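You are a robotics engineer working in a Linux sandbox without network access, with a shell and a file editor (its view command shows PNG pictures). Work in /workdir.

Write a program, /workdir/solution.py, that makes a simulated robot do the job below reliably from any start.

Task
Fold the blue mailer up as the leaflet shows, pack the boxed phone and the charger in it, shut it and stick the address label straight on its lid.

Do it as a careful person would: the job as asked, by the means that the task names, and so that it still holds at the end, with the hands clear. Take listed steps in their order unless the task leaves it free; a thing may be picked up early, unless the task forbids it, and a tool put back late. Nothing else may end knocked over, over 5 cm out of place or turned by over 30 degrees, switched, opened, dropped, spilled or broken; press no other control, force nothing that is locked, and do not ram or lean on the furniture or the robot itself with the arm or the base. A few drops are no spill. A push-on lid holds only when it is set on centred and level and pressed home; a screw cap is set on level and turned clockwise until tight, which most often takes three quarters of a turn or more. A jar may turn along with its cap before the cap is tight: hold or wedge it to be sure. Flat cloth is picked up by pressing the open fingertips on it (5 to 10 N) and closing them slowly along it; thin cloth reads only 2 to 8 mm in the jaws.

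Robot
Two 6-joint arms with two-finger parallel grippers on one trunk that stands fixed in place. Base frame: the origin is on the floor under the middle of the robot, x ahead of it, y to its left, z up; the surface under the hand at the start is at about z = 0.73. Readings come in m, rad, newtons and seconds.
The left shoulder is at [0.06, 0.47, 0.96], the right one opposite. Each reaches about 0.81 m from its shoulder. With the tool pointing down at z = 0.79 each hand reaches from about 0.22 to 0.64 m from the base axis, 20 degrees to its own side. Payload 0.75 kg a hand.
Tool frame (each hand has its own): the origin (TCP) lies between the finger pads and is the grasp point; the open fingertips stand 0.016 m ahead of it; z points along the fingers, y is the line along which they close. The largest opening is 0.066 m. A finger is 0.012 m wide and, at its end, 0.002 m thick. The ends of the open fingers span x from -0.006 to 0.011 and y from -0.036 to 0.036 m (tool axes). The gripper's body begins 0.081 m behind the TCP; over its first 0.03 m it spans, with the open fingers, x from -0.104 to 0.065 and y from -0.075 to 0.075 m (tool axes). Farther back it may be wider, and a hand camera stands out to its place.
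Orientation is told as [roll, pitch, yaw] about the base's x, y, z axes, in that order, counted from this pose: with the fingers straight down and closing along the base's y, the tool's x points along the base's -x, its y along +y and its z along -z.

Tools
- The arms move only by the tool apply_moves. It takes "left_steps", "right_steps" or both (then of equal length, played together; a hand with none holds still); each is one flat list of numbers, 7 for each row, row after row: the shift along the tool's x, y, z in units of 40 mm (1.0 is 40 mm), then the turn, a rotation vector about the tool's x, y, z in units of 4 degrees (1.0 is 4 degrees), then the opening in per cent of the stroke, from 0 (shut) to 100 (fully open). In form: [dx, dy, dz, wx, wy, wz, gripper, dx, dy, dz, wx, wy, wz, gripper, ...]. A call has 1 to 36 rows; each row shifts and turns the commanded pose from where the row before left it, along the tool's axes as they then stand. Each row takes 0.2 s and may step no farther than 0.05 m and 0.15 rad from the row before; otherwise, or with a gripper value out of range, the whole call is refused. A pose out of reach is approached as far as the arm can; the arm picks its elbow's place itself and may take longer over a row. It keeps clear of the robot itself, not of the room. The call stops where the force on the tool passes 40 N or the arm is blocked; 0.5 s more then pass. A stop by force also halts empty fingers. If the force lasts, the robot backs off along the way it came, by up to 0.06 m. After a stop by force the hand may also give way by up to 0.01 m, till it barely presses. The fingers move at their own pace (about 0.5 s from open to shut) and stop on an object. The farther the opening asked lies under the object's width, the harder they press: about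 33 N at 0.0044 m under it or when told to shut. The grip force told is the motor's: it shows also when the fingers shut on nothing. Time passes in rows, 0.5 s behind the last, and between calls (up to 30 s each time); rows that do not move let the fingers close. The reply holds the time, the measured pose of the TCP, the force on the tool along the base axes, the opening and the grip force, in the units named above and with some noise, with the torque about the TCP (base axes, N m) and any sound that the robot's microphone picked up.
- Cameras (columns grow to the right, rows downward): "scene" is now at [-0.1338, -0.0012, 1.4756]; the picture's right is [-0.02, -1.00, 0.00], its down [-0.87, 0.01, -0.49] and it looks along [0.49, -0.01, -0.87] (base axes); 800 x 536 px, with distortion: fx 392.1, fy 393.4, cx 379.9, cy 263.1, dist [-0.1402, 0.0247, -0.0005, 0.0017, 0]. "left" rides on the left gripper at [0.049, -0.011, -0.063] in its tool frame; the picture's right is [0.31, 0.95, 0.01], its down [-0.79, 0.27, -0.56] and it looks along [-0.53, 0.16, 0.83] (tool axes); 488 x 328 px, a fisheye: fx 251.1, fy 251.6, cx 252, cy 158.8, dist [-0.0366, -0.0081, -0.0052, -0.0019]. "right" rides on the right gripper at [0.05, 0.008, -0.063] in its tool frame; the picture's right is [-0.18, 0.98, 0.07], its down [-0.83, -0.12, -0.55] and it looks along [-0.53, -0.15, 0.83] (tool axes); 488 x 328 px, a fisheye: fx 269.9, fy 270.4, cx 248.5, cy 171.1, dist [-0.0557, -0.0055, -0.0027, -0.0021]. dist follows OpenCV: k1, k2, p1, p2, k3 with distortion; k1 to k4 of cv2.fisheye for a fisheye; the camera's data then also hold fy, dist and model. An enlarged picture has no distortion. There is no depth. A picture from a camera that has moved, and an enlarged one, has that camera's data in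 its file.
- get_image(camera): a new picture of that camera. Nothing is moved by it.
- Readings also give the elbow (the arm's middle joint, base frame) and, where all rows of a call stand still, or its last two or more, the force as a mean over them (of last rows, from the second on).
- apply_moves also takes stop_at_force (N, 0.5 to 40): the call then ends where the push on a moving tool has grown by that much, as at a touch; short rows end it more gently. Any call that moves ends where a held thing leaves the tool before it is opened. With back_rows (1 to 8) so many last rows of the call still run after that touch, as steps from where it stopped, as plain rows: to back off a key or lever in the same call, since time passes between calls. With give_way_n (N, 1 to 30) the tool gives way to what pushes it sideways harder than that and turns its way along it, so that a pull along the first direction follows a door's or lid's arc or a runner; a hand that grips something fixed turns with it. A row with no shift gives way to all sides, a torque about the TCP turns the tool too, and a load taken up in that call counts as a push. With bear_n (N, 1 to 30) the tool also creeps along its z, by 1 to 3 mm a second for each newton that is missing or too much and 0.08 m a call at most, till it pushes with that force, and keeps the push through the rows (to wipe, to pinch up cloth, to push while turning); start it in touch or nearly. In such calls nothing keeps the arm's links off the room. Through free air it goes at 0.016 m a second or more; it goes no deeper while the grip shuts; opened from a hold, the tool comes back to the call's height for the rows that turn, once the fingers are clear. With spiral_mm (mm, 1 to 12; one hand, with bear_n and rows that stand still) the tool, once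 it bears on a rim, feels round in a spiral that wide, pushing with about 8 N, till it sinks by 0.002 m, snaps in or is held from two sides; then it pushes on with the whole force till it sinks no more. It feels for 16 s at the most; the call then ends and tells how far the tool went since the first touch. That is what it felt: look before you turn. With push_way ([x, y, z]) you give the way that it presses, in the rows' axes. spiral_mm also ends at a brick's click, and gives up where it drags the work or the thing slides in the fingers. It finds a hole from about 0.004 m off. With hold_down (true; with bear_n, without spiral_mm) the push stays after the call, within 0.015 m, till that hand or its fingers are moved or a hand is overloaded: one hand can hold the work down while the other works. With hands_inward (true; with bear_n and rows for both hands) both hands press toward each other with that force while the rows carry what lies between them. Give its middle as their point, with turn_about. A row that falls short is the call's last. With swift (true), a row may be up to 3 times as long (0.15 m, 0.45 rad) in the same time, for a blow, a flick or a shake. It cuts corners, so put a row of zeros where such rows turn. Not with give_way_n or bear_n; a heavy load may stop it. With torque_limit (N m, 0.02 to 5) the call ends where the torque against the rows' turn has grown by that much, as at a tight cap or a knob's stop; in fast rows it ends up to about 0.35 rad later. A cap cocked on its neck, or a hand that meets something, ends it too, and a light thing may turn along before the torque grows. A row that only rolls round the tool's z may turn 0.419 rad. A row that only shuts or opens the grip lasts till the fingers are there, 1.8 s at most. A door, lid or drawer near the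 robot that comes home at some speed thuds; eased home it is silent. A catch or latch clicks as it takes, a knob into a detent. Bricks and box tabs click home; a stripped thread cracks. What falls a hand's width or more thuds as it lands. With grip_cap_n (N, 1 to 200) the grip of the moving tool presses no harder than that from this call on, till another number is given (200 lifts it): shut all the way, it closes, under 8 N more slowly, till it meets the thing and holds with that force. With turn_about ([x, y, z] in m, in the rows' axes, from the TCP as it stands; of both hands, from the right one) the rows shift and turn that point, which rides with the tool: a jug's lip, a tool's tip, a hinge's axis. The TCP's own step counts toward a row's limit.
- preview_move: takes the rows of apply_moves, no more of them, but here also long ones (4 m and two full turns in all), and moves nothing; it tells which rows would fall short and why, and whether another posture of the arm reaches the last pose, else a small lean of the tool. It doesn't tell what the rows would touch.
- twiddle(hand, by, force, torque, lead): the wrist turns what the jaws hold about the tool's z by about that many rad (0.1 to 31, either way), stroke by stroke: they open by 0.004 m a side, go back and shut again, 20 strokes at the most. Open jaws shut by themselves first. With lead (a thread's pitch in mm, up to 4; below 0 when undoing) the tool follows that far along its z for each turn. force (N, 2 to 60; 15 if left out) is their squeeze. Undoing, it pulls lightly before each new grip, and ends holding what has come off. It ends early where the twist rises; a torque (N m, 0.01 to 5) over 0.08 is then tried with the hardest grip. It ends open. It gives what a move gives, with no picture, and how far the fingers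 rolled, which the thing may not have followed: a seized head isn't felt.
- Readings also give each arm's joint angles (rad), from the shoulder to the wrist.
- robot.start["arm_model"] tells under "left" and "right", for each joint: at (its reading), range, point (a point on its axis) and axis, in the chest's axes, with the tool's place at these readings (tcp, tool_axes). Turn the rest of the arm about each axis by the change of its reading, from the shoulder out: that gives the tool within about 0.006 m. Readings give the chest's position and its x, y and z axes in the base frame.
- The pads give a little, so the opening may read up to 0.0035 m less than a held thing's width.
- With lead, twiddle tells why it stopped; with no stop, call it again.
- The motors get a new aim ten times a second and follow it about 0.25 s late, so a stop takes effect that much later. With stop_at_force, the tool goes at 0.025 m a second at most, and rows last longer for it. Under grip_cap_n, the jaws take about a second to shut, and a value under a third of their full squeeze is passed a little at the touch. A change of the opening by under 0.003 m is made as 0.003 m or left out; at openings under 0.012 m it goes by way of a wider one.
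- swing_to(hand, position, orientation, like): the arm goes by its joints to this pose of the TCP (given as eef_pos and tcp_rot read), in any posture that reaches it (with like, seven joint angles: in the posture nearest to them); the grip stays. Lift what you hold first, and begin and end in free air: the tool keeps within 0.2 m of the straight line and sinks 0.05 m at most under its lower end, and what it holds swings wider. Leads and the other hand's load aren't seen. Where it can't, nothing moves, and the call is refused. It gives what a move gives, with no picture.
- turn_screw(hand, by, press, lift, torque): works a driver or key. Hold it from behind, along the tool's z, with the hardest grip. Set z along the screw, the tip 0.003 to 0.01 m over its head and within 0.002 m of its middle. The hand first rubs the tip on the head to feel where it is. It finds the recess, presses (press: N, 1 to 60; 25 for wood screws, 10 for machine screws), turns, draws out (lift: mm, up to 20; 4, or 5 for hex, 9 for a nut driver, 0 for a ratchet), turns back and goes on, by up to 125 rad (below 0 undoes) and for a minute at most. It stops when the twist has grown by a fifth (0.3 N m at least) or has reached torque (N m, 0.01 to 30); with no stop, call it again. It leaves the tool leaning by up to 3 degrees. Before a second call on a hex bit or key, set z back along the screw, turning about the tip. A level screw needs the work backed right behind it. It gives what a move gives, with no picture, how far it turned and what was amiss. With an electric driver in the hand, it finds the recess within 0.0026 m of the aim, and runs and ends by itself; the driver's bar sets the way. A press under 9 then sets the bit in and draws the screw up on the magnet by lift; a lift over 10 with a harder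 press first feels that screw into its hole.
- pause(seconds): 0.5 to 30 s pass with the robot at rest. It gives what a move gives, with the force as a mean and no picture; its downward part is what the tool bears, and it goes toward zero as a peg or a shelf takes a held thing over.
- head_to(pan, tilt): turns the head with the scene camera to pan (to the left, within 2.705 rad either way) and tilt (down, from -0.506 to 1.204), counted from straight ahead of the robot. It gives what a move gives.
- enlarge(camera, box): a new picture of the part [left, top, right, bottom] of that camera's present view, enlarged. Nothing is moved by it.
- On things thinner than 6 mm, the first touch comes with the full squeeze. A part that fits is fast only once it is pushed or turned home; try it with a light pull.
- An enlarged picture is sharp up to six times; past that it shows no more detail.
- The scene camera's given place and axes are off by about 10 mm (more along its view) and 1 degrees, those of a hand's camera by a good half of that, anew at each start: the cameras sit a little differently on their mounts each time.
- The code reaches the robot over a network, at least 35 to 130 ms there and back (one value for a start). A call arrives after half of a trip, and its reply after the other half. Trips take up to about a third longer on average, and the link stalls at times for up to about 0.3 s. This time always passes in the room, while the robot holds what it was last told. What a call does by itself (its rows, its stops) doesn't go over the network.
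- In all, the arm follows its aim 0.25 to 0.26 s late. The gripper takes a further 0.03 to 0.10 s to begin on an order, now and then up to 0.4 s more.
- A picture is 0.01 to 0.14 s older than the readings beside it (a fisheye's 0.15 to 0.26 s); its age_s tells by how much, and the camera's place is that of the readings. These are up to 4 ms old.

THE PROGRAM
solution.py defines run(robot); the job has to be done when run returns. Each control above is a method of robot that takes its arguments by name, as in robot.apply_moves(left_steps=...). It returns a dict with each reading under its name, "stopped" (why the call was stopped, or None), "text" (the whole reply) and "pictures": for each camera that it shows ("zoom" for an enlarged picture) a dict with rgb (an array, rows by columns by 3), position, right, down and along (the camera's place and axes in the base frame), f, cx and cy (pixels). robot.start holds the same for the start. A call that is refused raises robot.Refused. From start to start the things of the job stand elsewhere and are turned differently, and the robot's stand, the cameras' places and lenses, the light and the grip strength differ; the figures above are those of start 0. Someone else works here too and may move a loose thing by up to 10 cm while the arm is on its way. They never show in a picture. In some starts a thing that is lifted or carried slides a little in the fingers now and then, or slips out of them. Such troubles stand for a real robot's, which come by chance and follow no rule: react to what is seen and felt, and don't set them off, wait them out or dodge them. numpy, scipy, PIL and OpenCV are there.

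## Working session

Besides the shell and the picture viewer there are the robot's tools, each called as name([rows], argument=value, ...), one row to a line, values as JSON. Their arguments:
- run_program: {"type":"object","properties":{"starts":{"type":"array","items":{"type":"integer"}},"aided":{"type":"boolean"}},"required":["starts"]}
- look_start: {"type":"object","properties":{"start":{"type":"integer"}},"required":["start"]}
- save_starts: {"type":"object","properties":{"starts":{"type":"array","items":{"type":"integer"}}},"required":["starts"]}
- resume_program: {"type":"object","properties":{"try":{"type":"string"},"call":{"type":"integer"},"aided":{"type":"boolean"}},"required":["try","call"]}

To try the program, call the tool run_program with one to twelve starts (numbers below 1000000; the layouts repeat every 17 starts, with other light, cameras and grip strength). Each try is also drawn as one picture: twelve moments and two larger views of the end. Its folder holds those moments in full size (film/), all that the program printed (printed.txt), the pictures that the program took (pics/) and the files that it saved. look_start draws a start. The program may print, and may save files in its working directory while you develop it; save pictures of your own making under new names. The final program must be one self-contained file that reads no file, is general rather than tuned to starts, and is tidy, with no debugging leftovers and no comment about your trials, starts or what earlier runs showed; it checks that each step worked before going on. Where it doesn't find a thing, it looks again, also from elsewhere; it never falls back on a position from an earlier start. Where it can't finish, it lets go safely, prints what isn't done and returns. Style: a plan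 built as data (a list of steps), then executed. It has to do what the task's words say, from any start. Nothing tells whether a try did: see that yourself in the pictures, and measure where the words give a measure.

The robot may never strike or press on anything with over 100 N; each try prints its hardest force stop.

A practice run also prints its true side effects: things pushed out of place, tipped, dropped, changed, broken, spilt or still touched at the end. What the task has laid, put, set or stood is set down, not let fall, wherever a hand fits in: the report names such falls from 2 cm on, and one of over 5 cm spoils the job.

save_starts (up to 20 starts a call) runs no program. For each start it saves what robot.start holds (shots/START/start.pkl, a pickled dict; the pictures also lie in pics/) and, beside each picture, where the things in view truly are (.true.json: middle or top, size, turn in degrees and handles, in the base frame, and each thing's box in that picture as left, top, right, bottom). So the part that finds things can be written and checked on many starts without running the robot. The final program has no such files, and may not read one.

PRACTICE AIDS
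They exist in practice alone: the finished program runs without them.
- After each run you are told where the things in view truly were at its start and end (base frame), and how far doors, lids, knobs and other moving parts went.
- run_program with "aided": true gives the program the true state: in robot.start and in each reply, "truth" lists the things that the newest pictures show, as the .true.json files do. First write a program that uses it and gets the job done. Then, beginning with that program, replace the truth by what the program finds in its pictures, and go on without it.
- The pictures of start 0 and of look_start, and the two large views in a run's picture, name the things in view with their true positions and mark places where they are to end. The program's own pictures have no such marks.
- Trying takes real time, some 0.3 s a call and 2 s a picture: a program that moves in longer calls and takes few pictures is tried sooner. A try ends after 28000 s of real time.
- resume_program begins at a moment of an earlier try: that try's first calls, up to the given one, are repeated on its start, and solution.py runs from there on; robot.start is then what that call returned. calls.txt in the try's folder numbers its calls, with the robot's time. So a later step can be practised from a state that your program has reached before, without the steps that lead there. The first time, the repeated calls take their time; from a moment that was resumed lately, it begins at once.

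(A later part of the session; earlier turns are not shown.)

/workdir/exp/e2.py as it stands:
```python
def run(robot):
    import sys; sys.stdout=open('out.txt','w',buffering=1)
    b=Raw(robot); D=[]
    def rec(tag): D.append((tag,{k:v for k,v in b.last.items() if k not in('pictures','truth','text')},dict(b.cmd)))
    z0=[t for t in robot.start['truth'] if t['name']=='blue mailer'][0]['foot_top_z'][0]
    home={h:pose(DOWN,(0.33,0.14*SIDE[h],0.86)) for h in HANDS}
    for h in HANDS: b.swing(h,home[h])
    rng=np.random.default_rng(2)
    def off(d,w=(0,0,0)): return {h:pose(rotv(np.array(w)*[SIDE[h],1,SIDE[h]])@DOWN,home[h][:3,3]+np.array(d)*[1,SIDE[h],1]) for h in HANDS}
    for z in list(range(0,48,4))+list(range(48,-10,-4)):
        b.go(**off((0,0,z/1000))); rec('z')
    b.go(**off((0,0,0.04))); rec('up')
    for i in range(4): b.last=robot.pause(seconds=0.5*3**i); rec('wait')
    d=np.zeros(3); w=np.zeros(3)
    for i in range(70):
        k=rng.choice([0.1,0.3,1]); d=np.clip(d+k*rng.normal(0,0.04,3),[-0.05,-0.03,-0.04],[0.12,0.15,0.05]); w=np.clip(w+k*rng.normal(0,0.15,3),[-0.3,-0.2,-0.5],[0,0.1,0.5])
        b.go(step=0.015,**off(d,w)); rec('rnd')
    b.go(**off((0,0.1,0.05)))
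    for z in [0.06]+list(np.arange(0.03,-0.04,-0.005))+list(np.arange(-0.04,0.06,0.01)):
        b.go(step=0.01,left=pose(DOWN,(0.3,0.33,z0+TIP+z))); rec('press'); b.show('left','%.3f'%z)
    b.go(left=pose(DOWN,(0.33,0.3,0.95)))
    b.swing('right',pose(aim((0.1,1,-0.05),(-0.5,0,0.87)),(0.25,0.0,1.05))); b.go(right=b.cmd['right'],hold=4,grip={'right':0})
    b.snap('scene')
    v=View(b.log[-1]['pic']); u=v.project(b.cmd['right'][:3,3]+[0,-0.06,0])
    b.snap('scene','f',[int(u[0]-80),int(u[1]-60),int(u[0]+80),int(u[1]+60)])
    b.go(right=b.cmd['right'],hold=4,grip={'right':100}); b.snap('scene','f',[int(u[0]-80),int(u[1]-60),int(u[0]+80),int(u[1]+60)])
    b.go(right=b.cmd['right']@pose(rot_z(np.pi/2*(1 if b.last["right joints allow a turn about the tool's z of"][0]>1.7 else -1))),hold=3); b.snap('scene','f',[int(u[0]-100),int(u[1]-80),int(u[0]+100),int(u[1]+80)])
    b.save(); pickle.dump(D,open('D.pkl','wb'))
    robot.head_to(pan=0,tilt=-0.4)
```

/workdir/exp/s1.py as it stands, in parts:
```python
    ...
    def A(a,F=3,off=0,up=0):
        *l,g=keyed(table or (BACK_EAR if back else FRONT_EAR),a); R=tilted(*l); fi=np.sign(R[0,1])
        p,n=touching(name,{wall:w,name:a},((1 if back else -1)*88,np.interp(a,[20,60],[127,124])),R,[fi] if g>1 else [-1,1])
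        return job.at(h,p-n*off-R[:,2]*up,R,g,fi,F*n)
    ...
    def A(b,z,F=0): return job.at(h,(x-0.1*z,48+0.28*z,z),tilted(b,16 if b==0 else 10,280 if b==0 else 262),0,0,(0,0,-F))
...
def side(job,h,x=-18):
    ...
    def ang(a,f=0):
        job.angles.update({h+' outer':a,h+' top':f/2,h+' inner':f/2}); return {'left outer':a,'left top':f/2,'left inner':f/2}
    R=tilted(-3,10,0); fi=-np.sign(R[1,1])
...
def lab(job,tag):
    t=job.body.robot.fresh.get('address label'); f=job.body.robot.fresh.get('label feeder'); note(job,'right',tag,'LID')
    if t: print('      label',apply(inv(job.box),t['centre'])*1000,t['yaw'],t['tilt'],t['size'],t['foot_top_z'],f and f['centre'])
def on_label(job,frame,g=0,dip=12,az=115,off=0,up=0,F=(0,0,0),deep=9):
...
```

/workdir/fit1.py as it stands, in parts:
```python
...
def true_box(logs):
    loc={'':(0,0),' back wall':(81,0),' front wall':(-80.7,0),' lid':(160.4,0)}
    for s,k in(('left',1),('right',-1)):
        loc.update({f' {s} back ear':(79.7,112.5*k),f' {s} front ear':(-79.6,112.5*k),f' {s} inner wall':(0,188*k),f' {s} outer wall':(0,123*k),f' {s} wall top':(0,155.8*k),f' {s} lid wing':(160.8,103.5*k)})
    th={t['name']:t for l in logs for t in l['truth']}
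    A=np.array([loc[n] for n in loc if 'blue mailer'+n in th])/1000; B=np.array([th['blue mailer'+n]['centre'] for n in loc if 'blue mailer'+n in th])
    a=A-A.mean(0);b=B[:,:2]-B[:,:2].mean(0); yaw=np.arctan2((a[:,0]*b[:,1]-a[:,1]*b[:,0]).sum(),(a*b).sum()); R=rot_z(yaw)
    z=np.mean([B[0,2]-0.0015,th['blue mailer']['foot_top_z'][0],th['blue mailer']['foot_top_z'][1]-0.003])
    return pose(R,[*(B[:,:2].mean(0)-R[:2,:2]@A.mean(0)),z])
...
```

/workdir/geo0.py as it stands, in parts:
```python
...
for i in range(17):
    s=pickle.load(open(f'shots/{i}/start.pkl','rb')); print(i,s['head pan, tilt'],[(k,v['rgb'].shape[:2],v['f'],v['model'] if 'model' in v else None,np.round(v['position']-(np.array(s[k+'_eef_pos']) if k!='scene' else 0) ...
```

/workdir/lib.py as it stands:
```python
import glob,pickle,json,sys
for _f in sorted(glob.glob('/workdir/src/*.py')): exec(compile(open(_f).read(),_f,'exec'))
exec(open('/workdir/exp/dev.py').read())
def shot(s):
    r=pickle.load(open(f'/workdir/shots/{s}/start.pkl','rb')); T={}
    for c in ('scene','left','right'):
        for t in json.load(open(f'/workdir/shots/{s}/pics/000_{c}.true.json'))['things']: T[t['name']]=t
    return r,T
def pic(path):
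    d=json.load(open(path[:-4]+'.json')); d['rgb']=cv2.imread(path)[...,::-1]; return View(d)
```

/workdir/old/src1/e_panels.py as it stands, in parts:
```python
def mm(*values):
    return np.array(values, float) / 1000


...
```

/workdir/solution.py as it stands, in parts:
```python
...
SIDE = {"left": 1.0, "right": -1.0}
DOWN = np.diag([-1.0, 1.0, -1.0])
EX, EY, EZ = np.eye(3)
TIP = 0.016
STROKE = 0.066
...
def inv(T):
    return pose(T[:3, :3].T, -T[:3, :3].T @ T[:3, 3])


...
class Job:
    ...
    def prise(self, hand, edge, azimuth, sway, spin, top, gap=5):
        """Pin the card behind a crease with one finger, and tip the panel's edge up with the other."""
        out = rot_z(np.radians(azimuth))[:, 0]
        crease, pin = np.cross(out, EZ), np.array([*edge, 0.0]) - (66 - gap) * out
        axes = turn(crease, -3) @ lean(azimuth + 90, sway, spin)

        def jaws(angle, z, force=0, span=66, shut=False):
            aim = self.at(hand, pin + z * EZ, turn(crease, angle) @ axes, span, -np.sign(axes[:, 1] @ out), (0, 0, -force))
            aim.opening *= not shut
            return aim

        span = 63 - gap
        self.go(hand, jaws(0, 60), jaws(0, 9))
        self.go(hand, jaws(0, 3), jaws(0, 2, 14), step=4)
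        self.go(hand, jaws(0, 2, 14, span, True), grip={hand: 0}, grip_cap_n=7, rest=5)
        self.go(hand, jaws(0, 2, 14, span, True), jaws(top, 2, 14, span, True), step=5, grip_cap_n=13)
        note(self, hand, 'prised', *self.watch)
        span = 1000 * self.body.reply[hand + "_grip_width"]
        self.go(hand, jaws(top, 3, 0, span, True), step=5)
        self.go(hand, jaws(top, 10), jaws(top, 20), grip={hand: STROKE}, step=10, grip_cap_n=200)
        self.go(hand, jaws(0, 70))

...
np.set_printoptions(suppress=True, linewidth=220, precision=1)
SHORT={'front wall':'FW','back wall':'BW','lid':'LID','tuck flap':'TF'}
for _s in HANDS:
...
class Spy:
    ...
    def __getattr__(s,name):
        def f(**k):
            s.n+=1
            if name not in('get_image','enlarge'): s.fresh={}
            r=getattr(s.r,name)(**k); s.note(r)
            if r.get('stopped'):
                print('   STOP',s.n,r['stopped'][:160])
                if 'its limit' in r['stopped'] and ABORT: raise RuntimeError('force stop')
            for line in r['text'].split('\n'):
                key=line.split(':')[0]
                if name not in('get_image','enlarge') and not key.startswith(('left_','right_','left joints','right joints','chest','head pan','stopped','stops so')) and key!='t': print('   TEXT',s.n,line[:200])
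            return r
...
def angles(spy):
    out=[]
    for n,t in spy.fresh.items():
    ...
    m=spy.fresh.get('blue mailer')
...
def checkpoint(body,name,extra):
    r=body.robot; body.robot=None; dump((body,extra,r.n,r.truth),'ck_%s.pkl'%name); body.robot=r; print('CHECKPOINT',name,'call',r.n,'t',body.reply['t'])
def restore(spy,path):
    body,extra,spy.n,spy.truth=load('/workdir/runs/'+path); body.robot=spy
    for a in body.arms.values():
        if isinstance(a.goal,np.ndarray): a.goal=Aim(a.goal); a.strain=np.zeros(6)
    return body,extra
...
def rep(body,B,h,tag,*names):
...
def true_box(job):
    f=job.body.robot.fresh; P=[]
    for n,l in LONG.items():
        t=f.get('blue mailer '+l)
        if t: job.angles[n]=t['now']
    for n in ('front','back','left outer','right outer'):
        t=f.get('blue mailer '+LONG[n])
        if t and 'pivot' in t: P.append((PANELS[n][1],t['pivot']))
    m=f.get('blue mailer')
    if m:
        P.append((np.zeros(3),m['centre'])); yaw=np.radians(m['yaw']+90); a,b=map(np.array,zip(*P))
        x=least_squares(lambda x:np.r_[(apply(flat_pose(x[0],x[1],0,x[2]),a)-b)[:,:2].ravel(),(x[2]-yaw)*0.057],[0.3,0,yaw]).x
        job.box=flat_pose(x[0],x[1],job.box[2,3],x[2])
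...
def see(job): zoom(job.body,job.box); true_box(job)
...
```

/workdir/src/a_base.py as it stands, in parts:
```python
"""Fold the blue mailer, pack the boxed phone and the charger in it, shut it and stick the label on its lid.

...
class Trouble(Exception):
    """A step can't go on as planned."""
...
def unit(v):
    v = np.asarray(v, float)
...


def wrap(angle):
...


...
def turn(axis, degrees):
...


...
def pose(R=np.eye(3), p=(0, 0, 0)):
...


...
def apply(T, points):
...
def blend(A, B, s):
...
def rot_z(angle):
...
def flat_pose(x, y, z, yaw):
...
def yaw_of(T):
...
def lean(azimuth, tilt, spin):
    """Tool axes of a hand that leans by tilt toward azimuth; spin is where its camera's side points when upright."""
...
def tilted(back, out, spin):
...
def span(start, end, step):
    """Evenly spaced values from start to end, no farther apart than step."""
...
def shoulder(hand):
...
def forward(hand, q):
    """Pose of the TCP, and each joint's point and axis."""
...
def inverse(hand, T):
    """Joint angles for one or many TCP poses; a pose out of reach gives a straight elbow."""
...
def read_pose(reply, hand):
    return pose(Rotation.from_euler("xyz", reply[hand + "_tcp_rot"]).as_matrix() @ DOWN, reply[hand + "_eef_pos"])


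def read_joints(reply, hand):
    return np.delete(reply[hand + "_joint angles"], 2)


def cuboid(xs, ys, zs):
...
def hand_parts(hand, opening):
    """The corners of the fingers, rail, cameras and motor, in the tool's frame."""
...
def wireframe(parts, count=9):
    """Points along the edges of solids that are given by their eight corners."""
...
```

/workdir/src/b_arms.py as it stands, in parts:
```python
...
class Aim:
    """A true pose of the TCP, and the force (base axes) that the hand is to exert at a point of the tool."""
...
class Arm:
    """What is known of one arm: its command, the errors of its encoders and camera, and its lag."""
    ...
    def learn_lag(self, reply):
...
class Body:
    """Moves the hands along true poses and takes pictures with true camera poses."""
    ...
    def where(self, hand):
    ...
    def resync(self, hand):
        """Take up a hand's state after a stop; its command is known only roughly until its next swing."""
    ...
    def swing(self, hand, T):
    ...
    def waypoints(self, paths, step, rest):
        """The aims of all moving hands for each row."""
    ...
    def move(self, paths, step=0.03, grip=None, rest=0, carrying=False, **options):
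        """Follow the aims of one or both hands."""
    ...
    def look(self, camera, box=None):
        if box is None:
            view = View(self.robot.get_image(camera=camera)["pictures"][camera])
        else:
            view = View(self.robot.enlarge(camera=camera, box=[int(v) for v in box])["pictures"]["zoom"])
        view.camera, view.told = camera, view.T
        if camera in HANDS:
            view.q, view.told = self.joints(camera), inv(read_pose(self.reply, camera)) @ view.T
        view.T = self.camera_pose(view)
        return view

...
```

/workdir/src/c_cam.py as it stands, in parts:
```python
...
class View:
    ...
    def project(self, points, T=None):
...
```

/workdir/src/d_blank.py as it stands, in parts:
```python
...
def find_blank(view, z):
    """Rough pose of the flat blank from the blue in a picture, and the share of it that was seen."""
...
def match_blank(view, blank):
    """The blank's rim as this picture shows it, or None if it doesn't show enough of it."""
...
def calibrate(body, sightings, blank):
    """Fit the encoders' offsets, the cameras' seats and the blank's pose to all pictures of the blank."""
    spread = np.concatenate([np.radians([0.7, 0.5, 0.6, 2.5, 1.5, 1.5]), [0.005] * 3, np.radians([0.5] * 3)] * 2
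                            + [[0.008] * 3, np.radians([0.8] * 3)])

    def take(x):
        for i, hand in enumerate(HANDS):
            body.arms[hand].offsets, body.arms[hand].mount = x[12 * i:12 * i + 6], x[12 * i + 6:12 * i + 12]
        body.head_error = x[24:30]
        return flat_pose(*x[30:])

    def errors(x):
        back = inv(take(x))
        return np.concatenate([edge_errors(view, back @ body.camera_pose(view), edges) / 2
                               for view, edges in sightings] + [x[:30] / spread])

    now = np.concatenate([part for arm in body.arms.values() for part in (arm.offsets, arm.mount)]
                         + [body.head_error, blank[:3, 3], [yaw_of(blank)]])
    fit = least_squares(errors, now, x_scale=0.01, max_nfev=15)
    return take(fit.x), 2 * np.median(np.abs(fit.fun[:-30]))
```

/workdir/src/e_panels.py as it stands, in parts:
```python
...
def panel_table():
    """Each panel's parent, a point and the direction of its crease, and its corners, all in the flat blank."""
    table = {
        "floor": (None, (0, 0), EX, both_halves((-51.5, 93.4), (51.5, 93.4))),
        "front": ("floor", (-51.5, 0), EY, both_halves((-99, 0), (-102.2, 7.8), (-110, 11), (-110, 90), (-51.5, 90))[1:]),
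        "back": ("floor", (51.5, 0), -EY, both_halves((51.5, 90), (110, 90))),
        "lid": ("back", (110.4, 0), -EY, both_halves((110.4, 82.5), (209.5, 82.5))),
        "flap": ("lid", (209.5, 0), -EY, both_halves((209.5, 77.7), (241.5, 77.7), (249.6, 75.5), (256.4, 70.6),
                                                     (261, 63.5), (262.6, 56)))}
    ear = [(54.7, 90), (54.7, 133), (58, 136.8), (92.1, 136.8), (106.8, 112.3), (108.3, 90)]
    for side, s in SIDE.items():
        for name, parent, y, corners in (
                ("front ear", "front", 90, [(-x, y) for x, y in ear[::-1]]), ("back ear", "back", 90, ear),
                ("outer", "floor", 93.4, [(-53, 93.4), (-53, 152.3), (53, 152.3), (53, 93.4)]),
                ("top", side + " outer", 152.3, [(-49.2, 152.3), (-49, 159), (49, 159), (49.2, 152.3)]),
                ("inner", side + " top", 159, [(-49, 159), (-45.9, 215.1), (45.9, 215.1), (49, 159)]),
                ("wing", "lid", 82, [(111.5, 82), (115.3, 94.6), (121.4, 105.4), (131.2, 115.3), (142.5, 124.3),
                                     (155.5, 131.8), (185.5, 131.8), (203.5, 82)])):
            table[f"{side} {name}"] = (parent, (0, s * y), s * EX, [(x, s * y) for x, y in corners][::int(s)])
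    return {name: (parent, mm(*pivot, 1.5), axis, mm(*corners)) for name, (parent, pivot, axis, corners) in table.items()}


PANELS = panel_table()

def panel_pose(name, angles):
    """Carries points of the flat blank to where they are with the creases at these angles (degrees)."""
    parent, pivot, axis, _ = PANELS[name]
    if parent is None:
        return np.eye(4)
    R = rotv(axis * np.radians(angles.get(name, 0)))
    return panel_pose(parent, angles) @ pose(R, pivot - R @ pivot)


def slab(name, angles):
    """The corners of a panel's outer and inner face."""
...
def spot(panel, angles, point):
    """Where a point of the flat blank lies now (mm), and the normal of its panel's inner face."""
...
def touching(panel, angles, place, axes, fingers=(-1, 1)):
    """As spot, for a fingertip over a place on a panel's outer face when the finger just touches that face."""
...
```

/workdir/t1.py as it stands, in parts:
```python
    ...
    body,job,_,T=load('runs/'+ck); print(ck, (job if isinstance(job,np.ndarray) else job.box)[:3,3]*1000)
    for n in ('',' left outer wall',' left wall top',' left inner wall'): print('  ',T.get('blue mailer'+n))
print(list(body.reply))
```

```bash
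cd /workdir && python3 - <<'E'
s=open('src/e_panels.py').read()
s=s.replace('''def panel_pose(name, angles):''','''def crease_angle(name, angles):
    """The angle given for an inner wall is that of its whole roll, which it shares with the wall's top."""
    side, _, part = name.partition(" ")
    if part not in ("top", "inner"):
        return angles.get(name, 0)
    roll = angles.get(side + " inner", 0)
    return min(0.75 * roll, 90) if part == "top" else max(0.25 * roll, roll - 90)


def panel_pose(name, angles):''').replace("np.radians(angles.get(name, 0))","np.radians(crease_angle(name, angles))")
open('src/e_panels.py','w').write(s)
E
cat > src/g_things.py <<'E'


# The phone, the charger and the label's feeder

PHONE, CHARGER, LABEL = "boxed phone", "charger", "address label"
FEEDER_HEIGHT = 0.0755


class Block(namedtuple("Block", "T size")):
    """An upright cuboid; T is the pose of the middle of its top, with x along its length."""

    def clearance(self, points):
        inside = apply(inv(self.T), points)
        return np.maximum((np.abs(inside[..., :2]) - self.size[:2] / 2).max(-1), inside[..., 2])

    def points(self):
        return apply(self.T, wireframe(cuboid((-500, 500), (-500, 500), (-1000, 0)) * self.size))


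def feeder_of(label):
    return Block(label.T @ pose(p=mm(45, 0, 0)), mm(118, 120, 75))


PLATFORM = Block(pose(p=(-0.31, 0, 0.833)), np.array([1.0, 2.0, 0.1]))
BACKDROP = Block(pose(p=(1.09, 0, 1.1)), np.array([1.0, 2.0, 0.4]))
E
cat > src/h_job.py <<'E'


# The job

MIRROR = np.diag([1.0, -1.0, 1.0, 1.0])
LID_TOP = 60.5


class Hands:
    """Simple moves at the mailer. They are written for the left hand and mirrored for the right one."""

    def __init__(self, body):
        self.body = body
        self.box = None
        self.angles = {name: 0.0 for name in PANELS}
        self.things = {}
        self.grips = {}
        self.spins = {hand: 150 for hand in HANDS}

    def at(self, hand, tip, axes, opening=0, finger=0, force=(0, 0, 0), on=np.eye(4), frame=None):
        """An aim for one fingertip (finger is 1 or -1), or for the middle between the two."""
        frame = self.box if frame is None else frame
        point = mm(2, finger * opening / 2, 16)
        T, force = on @ pose(axes, mm(*tip) - axes @ point), np.array(force, float)
        if hand == "right":
            T, point, force = MIRROR @ T @ MIRROR, point * [1, -1, 1], force * [1, -1, 1]
        return Aim(frame @ T, frame[:3, :3] @ force, point, opening / 1000)

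    def play(self, paths, step=30, **options):
        self.body.move(paths, step=step / 1000, **options)

    def go(self, hand, *aims, **options):
        self.play({hand: aims}, **options)

    def wait(self, seconds):
        self.body.call("pause", seconds=seconds)

    def gripped(self, hand, what, low=1, high=4):
        width = 1000 * self.body.reply[hand + "_grip_width"]
        if not low <= width <= high:
            raise Trouble(f"the {hand} hand has no hold on the {what}")
        return width

    def let_go(self, hand, way=(0, 0, 60)):
        T = self.body.arms[hand].goal.T
        self.go(hand, Aim(T), Aim(pose(p=self.box[:3, :3] @ (mm(*way) * [1, SIDE[hand], 1])) @ T), step=20)

    def release(self, hand, opening=20):
        """Unload the hand, open it and draw it back along its fingers."""
        T = self.body.arms[hand].goal.T
        self.grips.pop(hand, None)
        self.go(hand, Aim(T), Aim(T, opening=opening / 1000), rest=2, step=5, grip_cap_n=200)
        self.go(hand, Aim(T @ pose(p=mm(0, 0, -70))), step=20)

    def rest_aim(self, hand):
        return self.at(hand, (-20, 215, 135), lean(80, 15, self.spins[hand]), 20)

    def park(self, **spins):
        """Bring the named hands to rest beside the mailer, then give them these spins."""
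        for hand in spins.keys() & self.grips.keys():
            self.release(hand)
        paths = {hand: [self.rest_aim(hand)] for hand in spins}
        self.spins.update(spins)
        paths = {hand: path + [self.rest_aim(hand)] for hand, path in paths.items()
                 if not np.allclose(self.rest_aim(hand).T, self.body.arms[hand].goal.T, atol=0.03)}
        if paths:
            self.play(paths)
        for hand in spins:
            if self.body.arms[hand].adrift:
                self.body.swing(hand, self.rest_aim(hand).T)

    def park_free_hands(self):
        self.park(**{hand: self.spins[hand] for hand in HANDS if hand not in self.grips})

    def hold_down(self, hand, x, y, axes, force=20, opening=0):
        def tips(z, force=0):
            return self.at(hand, (x, y, z), axes, opening, force=(0, 0, -force))

        self.go(hand, tips(75), tips(9))
        self.go(hand, tips(3), tips(2, force), step=4)

    def hold_front(self, hand):
        def jaws(z, opening, force=0):
            return self.at(hand, (-52, 45 + 0.33 * z, z), lean(90, 18, 270), opening, force=(0, 0, -force))

        self.park(**{hand: 260})
        self.go(hand, jaws(85, 40), jaws(22, 26), step=20)
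        self.go(hand, jaws(22, 8), jaws(22, 0), jaws(22, 0), jaws(22, 0), jaws(22, 0, 14), step=5)
        self.grips[hand] = "front"
        self.gripped(hand, "front wall")

    def on_side(self, hand, z, opening=0, force=0, roll=0):
        return self.at(hand, (-5 - 0.16 * z, 90, z), tilted(-12.5, roll, 0), opening, force=(0, 0, -force))

    def hold_side(self, hand):
        """Hold the mailer by its finished side wall, else by the two ears with the back wall upright."""
        def ears(z, opening, force=0):
            return self.at(hand, (11 - 0.1 * z, 89.5, z), tilted(-26, 0, 0), opening, force=(0, 0, -force))

        if self.grips.get(hand) == "side":
            return
        if self.angles[hand + " inner"] > 170:
            self.park(**{hand: 0})
            self.go(hand, self.on_side(hand, 85, 30), self.on_side(hand, 20, 26), step=20)
            self.go(hand, *[self.on_side(hand, 20)] * 4, self.on_side(hand, 20, 0, 10))
            self.gripped(hand, "side wall", 6, 11)
        else:
            other = OTHER[hand]
            self.park(left=0, right=0)
            self.go(hand, ears(85, 40), ears(10, 40), step=20)
            self.go(hand, ears(4, 40, 12), step=4)
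            self.pinch_wing(other)
            self.go(other, *[self.on_wing(other, 0, back, 2) for back in span(self.angles["back"], 90, 12)], step=8)
            self.angles.update(back=90, front=90, lid=0)
            self.go(hand, ears(6, 40), ears(6, 20), *[ears(6, 0)] * 4, ears(6, 0, 10))
            self.release(other)
            self.gripped(hand, "ears")
        self.grips[hand] = "side"

    def on_wing(self, hand, wing, back, lid, opening=0, off=0):
        return self.at(hand, (176, 110 + off, 1.5), lean(90, 90, 0), opening,
                       on=panel_pose("left wing", {"left wing": wing, "back": back, "lid": lid}))

    def pinch_wing(self, hand):
        """Take the lid's wing from the side; near the table the hand comes from above to keep its rail clear."""
        back, lid, wing = self.angles["back"], self.angles["lid"], self.angles[hand + " wing"]
        slope = np.interp(back, [15, 36, 60, 75], [40, 25, 10, 0])
        place = spot("left wing", {"back": back, "lid": lid, "left wing": wing}, (176, 108, 1.5))[0]
        axes = panel_pose("left wing", {"back": back, "lid": lid, "left wing": slope})[:3, :3] @ lean(90, 90, 0)
        self.go(hand, self.at(hand, (90, 200, 125), lean(65, 25, 0), 44), self.at(hand, place - 55 * axes[:, 2], axes, 44))
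        self.go(hand, self.at(hand, place, axes, 44), step=15)
        self.go(hand, self.on_wing(hand, slope, back, lid), rest=3, step=3)
        self.gripped(hand, "wing")

    def on_flap(self, hand, lid, flap, opening=0, off=0, force=0):
        return self.at(hand, (242.5 + 0.14 * off, 57 + off, 1.5), turn(EZ, -8) @ lean(90, 90, 0), opening,
                       force=(0, 0, -force), on=panel_pose("flap", {"back": 90, "lid": lid, "flap": flap}))

    def hold_flap(self, hand):
        if self.grips.get(hand) == "flap":
            return
        now = self.angles["lid"], self.angles["flap"]
        opening = 18 if self.angles[hand + " wing"] > 45 else 36
        self.park(**{hand: 260 - now[1]})
        self.go(hand, self.at(hand, (30, 185, 180), lean(75, 50, self.spins[hand]), opening),
                self.on_flap(hand, *now, opening, 55), self.on_flap(hand, *now, opening), step=20)
        self.go(hand, self.on_flap(hand, *now), rest=3)
        self.grips[hand] = "flap"
        self.gripped(hand, "tuck flap")

    def bend(self, hand, lid, flap, force=0):
        """With the tuck flap in the hand, bring the lid and the flap to these angles."""
        now = np.array([self.angles["lid"], self.angles["flap"]])
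        way = np.linspace(now, (lid, flap), 2 + int(np.abs(now - (lid, flap)).max() / 20))
        self.angles.update(lid=lid, flap=flap)
        self.go(hand, *[self.on_flap(hand, *angles, force=force) for angles in way[1:]], step=12)

    def move_mailer(self, goal):
        """Carry the mailer along the table by a finished side wall, or drag it by its two flat sides."""
        def tips(hand, z, force=0):
            return self.at(hand, (20, 125, z), lean(90, 5, 90), force=(0, 0, -force))

        def moved(hand, push):
            aim = self.body.arms[hand].goal
            T = goal @ inv(self.box) @ aim.T
            force = push * (unit(T[:3, 3] - aim.T[:3, 3]) - 2 * EZ)
            return [Aim(aim.T, force, aim.at), Aim(T, force, aim.at), Aim(T, aim.force, aim.at)]

        if self.angles["left inner"] > 170:
            self.park(right=self.spins["right"])
            self.hold_side("left")
            self.go("left", *moved("left", 0), step=8)
            self.box = goal
        else:
            self.park(left=90, right=90)
            self.play({hand: [tips(hand, 80), tips(hand, 9)] for hand in HANDS})
            self.play({hand: [tips(hand, 3), tips(hand, 2, 10)] for hand in HANDS}, step=4)
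            self.play({hand: moved(hand, 5) for hand in HANDS}, step=8)
            self.box = goal
            self.play({hand: [tips(hand, 3), tips(hand, 80)] for hand in HANDS}, step=20)


class Folder(Hands):
    """The folds. Card springs back by about half, so each one is bent well past square and held there."""

    # For each angle of an ear: the hand's lean backward and outward, its spin and its opening.
    EAR_HAND = {"back": np.array([(0, -2, 26, 265, 62), (20, -4, 26, 262, 57), (40, -5, 24, 255, 50),
                                  (60, -7, 20, 250, 38), (80, -14, 13, 246, 22), (100, -17, 8, 240, 8),
                                  (120, -21, 3, 238, 0), (140, -25, 2, 236, 0), (160, -29, 2, 238, 0)]),
                "front": np.array([(0, -3, 12, 240, 0), (90, -11, 10, 240, 0), (160, -3, 12, 240, 0)])}

    def prise(self, edge, azimuth, sway, spin, top, gap):
        """Pin the card behind a crease with one finger, and tip the panel's edge up with the other."""
        out = turn(EZ, azimuth)[:, 0]
        crease, pin = np.cross(out, EZ), np.array([*edge, 0.0]) - (66 - gap) * out
        axes = turn(crease, -3) @ lean(azimuth + 90, sway, spin)

        def jaws(angle, z, force=0, width=66):
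            aim = self.at("left", pin + z * EZ, turn(crease, angle) @ axes, width, -np.sign(axes[:, 1] @ out),
                          (0, 0, -force))
            aim.opening = STROKE if width == 66 else 0
            return aim

        self.go("left", jaws(0, 70), jaws(0, 9))
        self.go("left", jaws(0, 3), jaws(0, 2, 14), step=4)
        self.go("left", jaws(0, 2, 14, 63 - gap), grip={"left": 0}, grip_cap_n=7, rest=5)
        self.go("left", jaws(0, 2, 14, 63 - gap), jaws(top, 2, 14, 63 - gap), step=5, grip_cap_n=13)
        self.go("left", jaws(top, 3, 0, self.gripped("left", "card's edge", 42, 64)), step=5)
        self.go("left", jaws(top, 10), jaws(top, 20), grip={"left": STROKE}, step=10, grip_cap_n=200)
        self.go("left", jaws(0, 70))

    def prise_wing(self):
        self.park(left=0, right=250)
        self.go("left", self.at("left", (120, 140, 100), lean(180, 15, 0), 66))
        self.prise((166, 131.8), 90, 30, 0, 28, 5)

    def prise_front(self):
        self.park(left=260, right=260)
        self.prise((-110, 40), 180, -10, 270, 37, 3.5)

    def raise_back(self):
        """Scoop up the lifted wing and swing the lid and the back wall up by it."""
        def scoop(y, z, opening=36):
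            return self.at("left", (176, y, z), lean(90, 45, 0), opening, -1)

        self.park(left=0, right=250)
        self.hold_down("right", -10, 55, lean(90, 15, 250))
        if self.angles["back"] > 12:
            self.pinch_wing("left")
        else:
            self.go("left", scoop(150, 60), scoop(142, 9))
            self.go("left", scoop(136, 3), scoop(120, 3), step=8)
            self.go("left", scoop(104, 16, 30), self.on_wing("left", 40, 0, 0), step=6, rest=3)
            self.gripped("left", "wing")
        self.swing_back(75, 6)
        self.let_go("right", (-20, 30, 60))
        self.park(right=250)
        self.swing_back(102, 6)
        self.swing_back(52, 0)
        self.release("left", 40)

    def swing_back(self, back, lid):
        way = span(self.angles["back"], back, 15)[1:]
        wings = np.interp(way, [15, 30, 45, 75, 90, 142], [40, 35, 20, 0, 0, -18])
        self.angles.update({"back": back, "left wing": wings[-1]})
        self.go("left", *[self.on_wing("left", wing, angle, lid) for wing, angle in zip(wings, way)], step=12)

    def fold_front(self):
        def finger(angle, push=1):
            axes = turn(EY, -3) @ lean(90, np.interp(angle, [30, 100], [10, 25]), 270)
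            place, normal = spot("front", {"front": angle}, (-110 if angle < 90 and push else -95, 42, 0))
            force = 8 * normal
            if angle < 90 and push:
                place, force = place - 15 * EZ, 6 * normal + [3 * normal[2], 0, -2 * normal[0] * normal[2]]
            return self.at("left", place, axes, np.interp(angle, [35, 95], [66, 30]) if push else 30, 1, push * force)

        start = self.angles["front"]
        x, y, z = spot("front", self.angles, (-110, 42, 0))[0]
        upright = turn(EY, -3) @ lean(90, 10, 270)
        self.park(left=260, right=260)
        self.hold_down("right", 32, 12, lean(90, 30, 270), 20, 28)
        self.go("left", self.at("left", (x - 6, y, z + 50), upright, 66, 1),
                self.at("left", (x - 6, y, z + 12), upright, 66, 1))
        self.go("left", self.at("left", (x - 5, y, max(3, z - 15)), upright, 66, 1), step=10)
        self.angles["front"] = 140
        self.go("left", *map(finger, span(max(20, start), 144, 14)), step=6)
        self.wait(14)
        self.angles["front"] = 85
        self.go("left", *[finger(angle, 0) for angle in (125, 105, 85, 75)], step=10)
        self.let_go("left", (0, 30, 60))
        self.let_go("right", (0, 35, 70))

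    def fold_back(self):
        self.park(left=0, right=250)
        self.hold_down("right", -22, 55, lean(90, 15, 250))
        self.pinch_wing("left")
        self.swing_back(83, 6)
        self.let_go("right", (-10, 30, 80))
        self.park(right=250)
        self.swing_back(146, 8)
        self.wait(18)
        self.swing_back(86, 2)
        self.release("left", 40)

    def fold_ear(self, hand, wall, peak):
        def finger(angle, force=3, off=0, up=0):
            *attitude, opening = (np.interp(angle, table[:, 0], column) for column in table.T[1:])
            axes = tilted(*attitude)
            outer = np.sign(axes[0, 1])
            place, normal = touching(ear, {wall: self.angles[wall], ear: angle},
                                     (88 if wall == "back" else -88, np.interp(angle, [20, 60], [127, 124])),
                                     axes, [outer] if opening > 1 else [-1, 1])
            return self.at(hand, place - off * normal - up * axes[:, 2], axes, opening, outer, force * normal)

        ear, table, start = f"left {wall} ear", self.EAR_HAND[wall], self.angles[f"{hand} {wall} ear"]
        self.go(hand, finger(start, 0, 10, 50), finger(start, 0, 10), step=20)
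        self.go(hand, *map(finger, span(start + 15, peak, 20)), step=8)
        self.wait(5)
        self.angles[f"{hand} {wall} ear"] = 90
        self.go(hand, finger(145, 0), finger(120, 0), finger(98, 0), finger(98, 0, 8, 45), step=12)
        self.park(**{hand: 250})

    def fold_back_ear(self, hand):
        """The other hand stands on the floor, and its rail props the lid."""
        def prop(z, force=0, axes=tilted(-13, 10, 262)):
            return self.at(other, (-3 - 0.1 * z, 48 + 0.28 * z, z), axes, force=(0, 0, -force))

        other = OTHER[hand]
        self.park(left=250, right=250)
        self.go(other, self.at(other, (-30, 100, 100), tilted(-13, 10, 262)), prop(80), prop(9), step=20)
        self.go(other, prop(3), prop(2, 20), step=4)
        self.angles["back"] = min(70, self.angles["back"] + 3)
        self.go(other, prop(2, 20, tilted(0, 16, 280)), step=6)
        self.fold_ear(hand, "back", 164)
        self.go(other, prop(2, 20), prop(3), prop(80), step=15)

    def fold_front_ear(self, hand):
        self.park(**{hand: 250})
        self.hold_front(OTHER[hand])
        self.angles["front"] = 90
        self.fold_ear(hand, "front", 157)
        self.release(OTHER[hand])

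    def crease_side(self, hand):
        """Hold the outer wall down and tip the mailer over it."""
        def tipped(angle, force):
            R = turn(EX, -SIDE[hand] * angle)
            T = self.box @ pose(R, crease - R @ crease) @ inv(self.box) @ hold.T
            return Aim(T, (0, 0, -force), apply(inv(T) @ self.box, crease))

        other, crease = OTHER[hand], mm(0, 93.4 * SIDE[hand], 0)
        self.hold_side(other)
        hold = self.body.arms[other].goal
        self.park(**{hand: 0})
        self.hold_down(hand, -20, 145, tilted(-4, 14, 0), 14)
        self.go(other, tipped(0, 0), tipped(17, 4), tipped(34, 4), step=12, rest=20)
        self.go(other, tipped(17, 0), tipped(6, 0), step=12)
        self.let_go(hand, (0, 20, 70))
        self.go(other, tipped(0, 0), hold, step=12)

    def roll_side(self, hand):
        """Push the side up by its edge, roll the inner wall over the ears and work its tab into the slot."""
        def lifting(outer, roll):
            place = spot("left inner", {"left outer": outer, "left inner": roll}, (-18, 215.1, 0))[0]
            return self.at(hand, place + [0, 4.5, -18], tilted(-3 - outer / 15, 10, 0), force=(0, -4, 0))

        def rolling(roll):
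            place, normal = spot("left inner", {"left outer": 90, "left inner": roll}, (roll / 18 - 18, 199, 0))
            place[1] += np.interp(roll, [20, 90], [2, 0])
            back, out = (np.interp(roll, [45, 65, 80, 130], keys) for keys in ([-9, -7, -7, -12], [10, 24, 24, 0]))
            reach = (np.interp(roll, [65, 75], [107.5, 95.5]) - place[1]) / np.cos(np.radians(out))
            axes = tilted(back, out, 0)
            return self.at(hand, place, axes, min(reach, 66) * (roll > 50), -np.sign(axes[1, 1]),
                           (0, -3, 4 * normal[2] - 2 * (roll > 80)))

        self.hold_side(OTHER[hand])
        self.park(**{hand: 0})
        outer, roll = self.angles[hand + " outer"], self.angles[hand + " inner"]
        x, y, z = spot("left inner", {"left outer": outer, "left inner": roll}, (-18, 215.1, 0))[0]
        axes, low = tilted(-3, 10, 0), max(3, z - 18)
        self.go(hand, self.at(hand, (x, y + 14, z + 40), axes), self.at(hand, (x, y + 10, low + 5), axes))
        self.go(hand, self.at(hand, (x, y + 8, low), axes), self.at(hand, (x, y - 1, low), axes, force=(0, -3, 0)), step=4)
        way = [(8, 22), (16, 38), (32, 50), (52, 50), (72, 48)]
        self.angles.update({hand + " outer": 72, hand + " inner": 50})
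        self.go(hand, *[lifting(*key) for key in way if 2 * key[0] + key[1] > 2 * outer + roll], rolling(45), step=8)
        self.angles.update({hand + " outer": 90, hand + " inner": 180})
        self.go(hand, *map(rolling, (55, 65, 75, 90, 105, 120, 140, 160, 175)), step=5)
        self.go(hand, self.on_side(hand, 20, 24), self.on_side(hand, 11, 24, 3), step=3)
        clicks = self.body.clicks
        self.go(hand, self.on_side(hand, 12), step=3, rest=4)
        self.gripped(hand, "rolled wall", 6, 12)
        for _ in range(3):
            caught = self.body.clicks > clicks
            self.go(hand, *[self.on_side(hand, 16, 0, 20, roll) for roll in (-10, -10, -10, 0)], step=3)
            if caught:
                break
        self.release(hand, 24)

    def open_lid_wide(self):
        self.hold_side("left")
        self.hold_flap("right")
        self.bend("right", -68, 0)
        self.wait(4)
        self.bend("right", -33, 0)
        self.park(left=90, right=260)

    def fold_flap(self):
        self.hold_flap("right")
        self.bend("right", 0, self.angles["flap"], 6)
        self.bend("right", 0, 138, 6)
        self.wait(8)
        self.bend("right", 0, 75, 6)

    def fold_wing(self, hand):
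        def finger(angle, force=3, off=0, out=0):
            axes = lean(np.interp(angle, [0, 60, 150], [75, 90, 108]), 72, 180)
            place, normal = touching("left wing", {"back": 90, "left wing": angle}, (165, 122), axes)
            return self.at(hand, place - off * normal - out * axes[:, 2], axes, force=force * normal)

        start = self.angles[hand + " wing"]
        self.hold_flap(OTHER[hand])
        if hand in self.grips:
            self.release(hand)
        else:
            self.park(**{hand: 180})
        self.bend(OTHER[hand], 0, 75, 6)
        self.go(hand, self.at(hand, (45, 195, 150), lean(75, 72, 180)), finger(start, 0, 14, 50), finger(start, 0, 14))
        self.go(hand, *map(finger, span(start, 155, 20)), step=8)
        self.wait(4)
        self.angles[hand + " wing"], self.spins[hand] = 90, 180
        self.go(hand, finger(135, 0), finger(110, 0), finger(90, 0), finger(90, 0, 0, 40), step=12)

    def on_lid(self, hand, lid, reach, y, axes, force=0, off=0):
        place, normal = spot("lid", {"back": 90, "lid": lid}, (110.4 + reach, y, -off))
        return self.at(hand, place, axes, force=force * normal)

    def shut_lid(self):
        """The right hand leads the lid down while the left one pushes the tuck flap in behind the front wall."""
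        def lead(lid, force=3.5, off=1):
            return self.on_lid("right", lid, 50, 4, tilted(20, 54, 175), force, off)

        def tuck(lid, flap, off=0, up=0):
            axes = tilted(-18, 14, 195)
            place, normal = touching("flap", {"back": 90, "lid": lid, "flap": flap},
                                     (np.interp(lid, [54, 66], [252, 241]), 0), axes)
            return self.at("left", place - off * normal + up * EZ, axes, force=5 * normal * (off == 0))

        if self.angles["lid"] < 40:
            self.hold_flap("left")
            self.park(right=180)
            self.bend("left", 48, 78)
        else:
            self.park(left=180, right=180)
        lid, flap = self.angles["lid"], self.angles["flap"]
        self.go("right", self.at("right", (30, 130, 150), tilted(10, 40, 180)), lead(lid, 0, 40), lead(lid, 0, 9))
        self.go("right", lead(lid), step=3)
        if "left" in self.grips:
            self.release("left", 16)
        self.angles.update(lid=53)
        self.go("right", lead(53), step=3)
        self.go("left", self.at("left", (-70, 120, 120), lean(70, 40, 160)), tuck(53, flap, 14, 10))
        self.go("left", *[tuck(53, angle) for angle in span(flap, 116, 14)], step=4)
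        self.angles.update(lid=66, flap=104)
        self.play({"left": [tuck(59, 116), tuck(66, 112)], "right": [lead(59), lead(67)]}, step=3)
        self.go("left", tuck(66, 100, 3), tuck(66, 100, 16, 25), self.at("left", (-65, 60, 135), tilted(0, 15, 180)), step=20)
        self.angles.update(lid=85, flap=93)
        self.go("right", lead(76), lead(85), step=3)
        self.press_lid()
        self.go("right", lead(85, 0), lead(85, 0, 13), step=3)
        self.let_go("right", (0, 20, 40))
        self.spins.update(left=180)
        self.park(right=180)
        self.wait(10)
        self.leave_lid()

    def press_lid(self):
        self.go("left", *[self.on_lid("left", 90, 80, 45, tilted(0, 15, 180), 0, off) for off in (50, 16)])
        self.go("left", self.on_lid("left", 90, 80, 45, tilted(0, 15, 180), 5), step=3, rest=2)

    def leave_lid(self):
        self.go("left", *[self.on_lid("left", 90, 80, 45, tilted(0, 15, 180), 0, off) for off in (0, 8)], step=2)
        self.let_go("left", (0, 20, 50))


class Packer(Folder):
    """Handles the phone, the charger and the label."""

    LABEL_PLACE = pose(p=mm(1, -16, LID_TOP))

    def reaching(self, place):
        """The lean toward the left shoulder that the left hand needs to reach this place on the table."""
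        x, y, _ = shoulder("left") - place
        return np.degrees(np.arctan2(y, x)), np.degrees(np.arcsin(np.clip((np.hypot(x, y) - 0.56) / 0.215, 0, 0.6)))

    def slide(self, name, goal):
        """Press two fingertips on a thing and slide it over the table."""
        def tips(place, z, force=(0, 0, 0)):
            return self.at("left", (0, 0, z), lean(azimuth, tilt, azimuth), 24, force=force, frame=pose(p=place))

        for attempt in range(4):
            start = self.things[name].T[:3, 3]
            azimuth, tilt = max(self.reaching(start), self.reaching(goal), key=lambda needed: needed[1])
            self.go("left", tips(start, 90), tips(start, 35), rest=1)
            if self.stays(name, "left"):
                break
        force = 4 * unit(goal - start) - 9 * EZ
        self.go("left", tips(start, 8))
        self.go("left", tips(start, 0), tips(start, 0, -9 * EZ), step=4)
        self.go("left", tips(start, 0, force), tips(goal, 0, force), tips(goal, 0, -9 * EZ), step=8)
        self.go("left", tips(goal, 0), tips(goal, 90), step=20)

    def pick(self, name):
        def jaws(z, opening):
            return self.at("left", (0, 0, z), axes, opening, frame=frame)

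        for attempt in range(4):
            thing = self.things[name]
            frame = pose(p=[*thing.T[:2, 3], self.box[2, 3]])
            self.spins["left"] = (np.degrees(yaw_of(thing.T)) - 30) % 180 + 30
            axes = lean(0, 0, self.spins["left"])
            self.go("left", jaws(110, 66), jaws(55, 66), rest=1)
            if self.stays(name, "left"):
                break
        else:
            raise Trouble(f"the {name} doesn't stay put")
        thing = self.things[name]
        frame = flat_pose(*thing.T[:2, 3], self.box[2, 3], wrap(2 * (yaw_of(thing.T) - np.radians(self.spins["left"]))) / 2)
        self.go("left", jaws(28, 66), jaws(5, 66), step=7)
        self.go("left", jaws(5, 0), grip={"left": 0}, grip_cap_n=20, rest=6)
        width = self.gripped("left", name, 1000 * thing.size[1] - 7, 1000 * thing.size[1] + 4)
        self.grips["left"] = name
        self.go("left", jaws(40, 0), step=10, carrying=True)
        return width

    def pack(self, name, level):
        """Lay a thing lengthwise in the middle of the mailer, on what lies there up to this level."""
        def jaws(x, y, z, opening=0):
            return self.at("left", (x, y, z), lean(0, 0, 90), opening)

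        self.park(left=90, right=self.spins["right"])
        width = self.pick(name)
        self.spins["left"] = 90
        self.go("left", jaws(-15, 205, 45), jaws(-10, 185, 88), jaws(-2, 0, 88), step=20, carrying=True)
        y = -self.slipped(name)
        self.go("left", jaws(-2, y, 88), jaws(-1, y, level + 25), step=15, carrying=True)
        self.go("left", jaws(-1, y, level + 5), step=4, rest=1)
        self.gripped("left", name, width - 3, width + 3)
        self.go("left", jaws(-1, y, level + 5, width + 7), grip={"left": (width + 7) / 1000}, grip_cap_n=200, rest=2)
        self.grips.pop("left", None)
        self.go("left", jaws(-1, y, level + 25, width + 10), step=5)
        self.go("left", jaws(-4, y, 90, width + 10))

    def on_label(self, frame, azimuth, dip, opening=0, off=0, up=0):
        """An aim at the label's near right corner, which overhangs the feeder."""
        return self.at("right", np.array([-30, 19, up]) + off * turn(EZ, azimuth)[:, 0],
                       lean(azimuth, 90 - dip, azimuth + 90), opening, frame=frame)

    def peel(self):
        """Take the label off its feeder, and tell from which direction it is held."""
        def room(way):
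            aim = self.on_label(self.things[LABEL].T, *way, 20, 20)
            return min(0.012, PLATFORM.clearance(apply(aim.T, wireframe(hand_parts("right", 0.02)))).min())

        for attempt in range(4):
            frame, way = self.things[LABEL].T, max([(115, 12), (108, 20), (104, 28), (100, 35), (94, 40)], key=room)
            self.go("right", self.on_label(frame, 100, 40, 20, 30, 60), self.on_label(frame, *way, 20, 25), rest=1)
            if self.stays(LABEL, "scene"):
                break
        else:
            raise Trouble("the label's feeder doesn't stay put")
        frame = self.things[LABEL].T
        self.go("right", self.on_label(frame, *way, 20), step=5, rest=1)
        self.go("right", self.on_label(frame, *way), step=4, rest=4)
        self.grips["right"] = LABEL
        self.go("right", self.on_label(frame, *way, up=40), step=2.5)
        self.go("right", self.on_label(frame, *way, up=70))
        return way[0]

    def on_print(self, y, z, force=0, opening=40):
        return self.at("left", (0, y, z), tilted(0, 12, 90), opening, force=(0, 0, -force), on=self.LABEL_PLACE)

    def lay_label(self):
        """The left hand keeps the lid down while the label's edge lands, then pins that edge."""
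        self.park(left=90, right=190)
        azimuth = self.peel()
        frame = self.box @ self.LABEL_PLACE
        self.go("right", self.on_label(frame, azimuth, 15, up=70), self.on_label(frame, azimuth, 15, up=45), step=20)
        frame = self.straightened(frame)
        self.go("left", self.on_print(55, 60), self.on_print(55, 10))
        self.go("left", self.on_print(55, 0, 5), step=4)
        self.go("right", self.on_label(frame, azimuth, 15, up=40), self.on_label(frame, azimuth, 15, up=12), step=3)
        self.go("left", self.on_print(55, 0), self.on_print(50, 14), self.on_print(18, 14), self.on_print(18, 0),
                self.on_print(18, 0, 5), step=5)
        self.go("right", self.on_label(frame, azimuth, 15, 10, up=12), rest=3)
        self.grips.pop("right", None)
        self.go("right", self.on_label(frame, azimuth, 15, 10, 26, 12), step=2)
        self.go("right", self.on_label(frame, 100, 35, 10, 70, 70))
        self.park(right=190)
        self.go("left", self.on_print(18, 0), self.on_print(18, 15), step=5)
        for y, opening in product((0, -20, 20), (20, 60)):
            self.go("left", *[self.on_print(y, z, force, opening)
                              for z, force in ((14, 0), (0, 0), (0, 6), (0, 6), (0, 6), (0, 0), (14, 0))], step=5)
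        self.let_go("left")
E
cat > src/i_plan.py <<'E'


class Rehearsal(Packer):
    """Goes through steps without moving, and notes where the hands and the card would be, in the mailer's frame."""

    def __init__(self, job, steps):
        super().__init__(copy.copy(job.body))
        self.body.arms = copy.deepcopy(job.body.arms)
        self.box, self.angles = flat_pose(0.34, 0, job.box[2, 3], 0), dict(job.angles)
        self.poses, self.points = {hand: [] for hand in HANDS}, [card_points(self.angles)]
        for hand, arm in self.body.arms.items():
            arm.goal, arm.adrift = self.rest_aim(hand), False
            self.go(hand, arm.goal)
        for step in steps:
            step.action(self, *step.arguments)
            self.park_free_hands()
            self.angles.update(step.expected())
            self.points.append(card_points(self.angles))
        points = np.vstack(self.points)
        points = points[points[:, 2].argsort()]
        self.points = points[np.unique(np.round(points[:, :2] / 0.008), axis=0, return_index=True)[1]]

    def play(self, paths, **options):
        for aims in self.body.waypoints(paths, 0.03, 0):
            for hand, aim in zip(paths, aims):
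                self.body.arms[hand].goal, self.body.arms[hand].opening = aim, aim.opening
                self.poses[hand].append(inv(self.box) @ aim.T)
                self.points.append(apply(self.poses[hand][-1], wireframe(hand_parts(hand, aim.opening), 5)))

    def wait(self, seconds):
        pass

    def gripped(self, hand, what, low=1, high=4):
        return (low + high) / 2

    def pick(self, name):
        return 55

    def slipped(self, name):
        return 0

    def peel(self):
        return 115

    def straightened(self, frame):
        return frame

    def margins(self, box, obstacles):
        """The room (about mm) that joints and obstacles would leave with the mailer at this pose."""
        margins = [1000 * block.clearance(apply(box, self.points)).min() - 5 for block in obstacles]
        above = self.points[self.points[:, 2] > 0.02]
        margins.append(1000 * PLATFORM.clearance(apply(box, above)).min() - 2)
        for hand, poses in self.poses.items():
            q = inverse(hand, box @ np.array(poses[::3]))
            margins += [70 * (q[:, 2].min() - 0.5), 140 * (q[:, 4].min() - 0.26), 140 * (3.0 - np.abs(q[:, 5]).max())]
        return np.array(margins)


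def card_points(angles):
    return np.vstack([np.linspace(face, np.roll(face, 1, 0), 8).reshape(-1, 3)
                      for face in (slab(name, angles)[0] for name in PANELS)])


class Job(Packer):
    """Looks, chooses where to work, and carries out and checks the steps."""

    def survey(self):
        """Find the blank, and calibrate the arms and cameras on pictures of it."""
        body = self.body
        for hand in HANDS:
            body.swing(hand, self.aside(hand))
        body.call("head_to", pan=0, tilt=0.95)
        self.wide = body.look("scene")
        blank, share = find_blank(self.wide, 0.73)
        view = self.zoom(apply(blank, mm(60, 0, 0)), 0.29)
        sightings = [(view, match_blank(view, blank))]
        if share < 0.5 or sightings[0][1] is None:
            raise Trouble("the flat mailer isn't in sight")
        blank = calibrate(body, sightings, blank)[0]
        middle = flat_pose(np.clip(blank[0, 3], 0.3, 0.36), np.clip(blank[1, 3], -0.05, 0.05), blank[2, 3], 0)
        for *tip, azimuth, tilt, spin in VIEWPOINTS:
            self.play({hand: [self.at(hand, tip, lean(azimuth, tilt, spin), 66, frame=middle)] for hand in HANDS}, rest=2)
            for hand in HANDS:
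                body.arms[hand].learn_lag(body.reply)
                view = body.look(hand)
                edges = match_blank(view, blank)
                sightings += [(view, edges)] if edges else []
        blank, error = calibrate(body, sightings, blank)
        if error > 1.2 or min(sum(view.camera == hand for view, _ in sightings) for hand in HANDS) < 4:
            raise Trouble("the pictures of the flat mailer don't agree")
        self.box = blank
        self.play({hand: [Aim(self.aside(hand))] for hand in HANDS})
        for name in (PHONE, CHARGER, LABEL):
            self.locate(name)

    def aside(self, hand):
        return pose(DOWN, (0.26, 0.42 * SIDE[hand], 0.99))

    def zoom(self, middle, half):
        pixel = self.wide.project(middle)
        half = np.array([1, 0.67]) * half * self.wide.f[0] / np.linalg.norm(middle - self.wide.T[:3, 3])
        pixel = np.clip(pixel, half, self.wide.size - half)
        return self.body.look("scene", [*pixel - half, *pixel + half])

    def stays(self, name, camera):
        """Look at a thing anew, and tell whether it is still where it was."""
        before = self.things[name].T
        self.locate(name, camera)
        after = self.things[name].T
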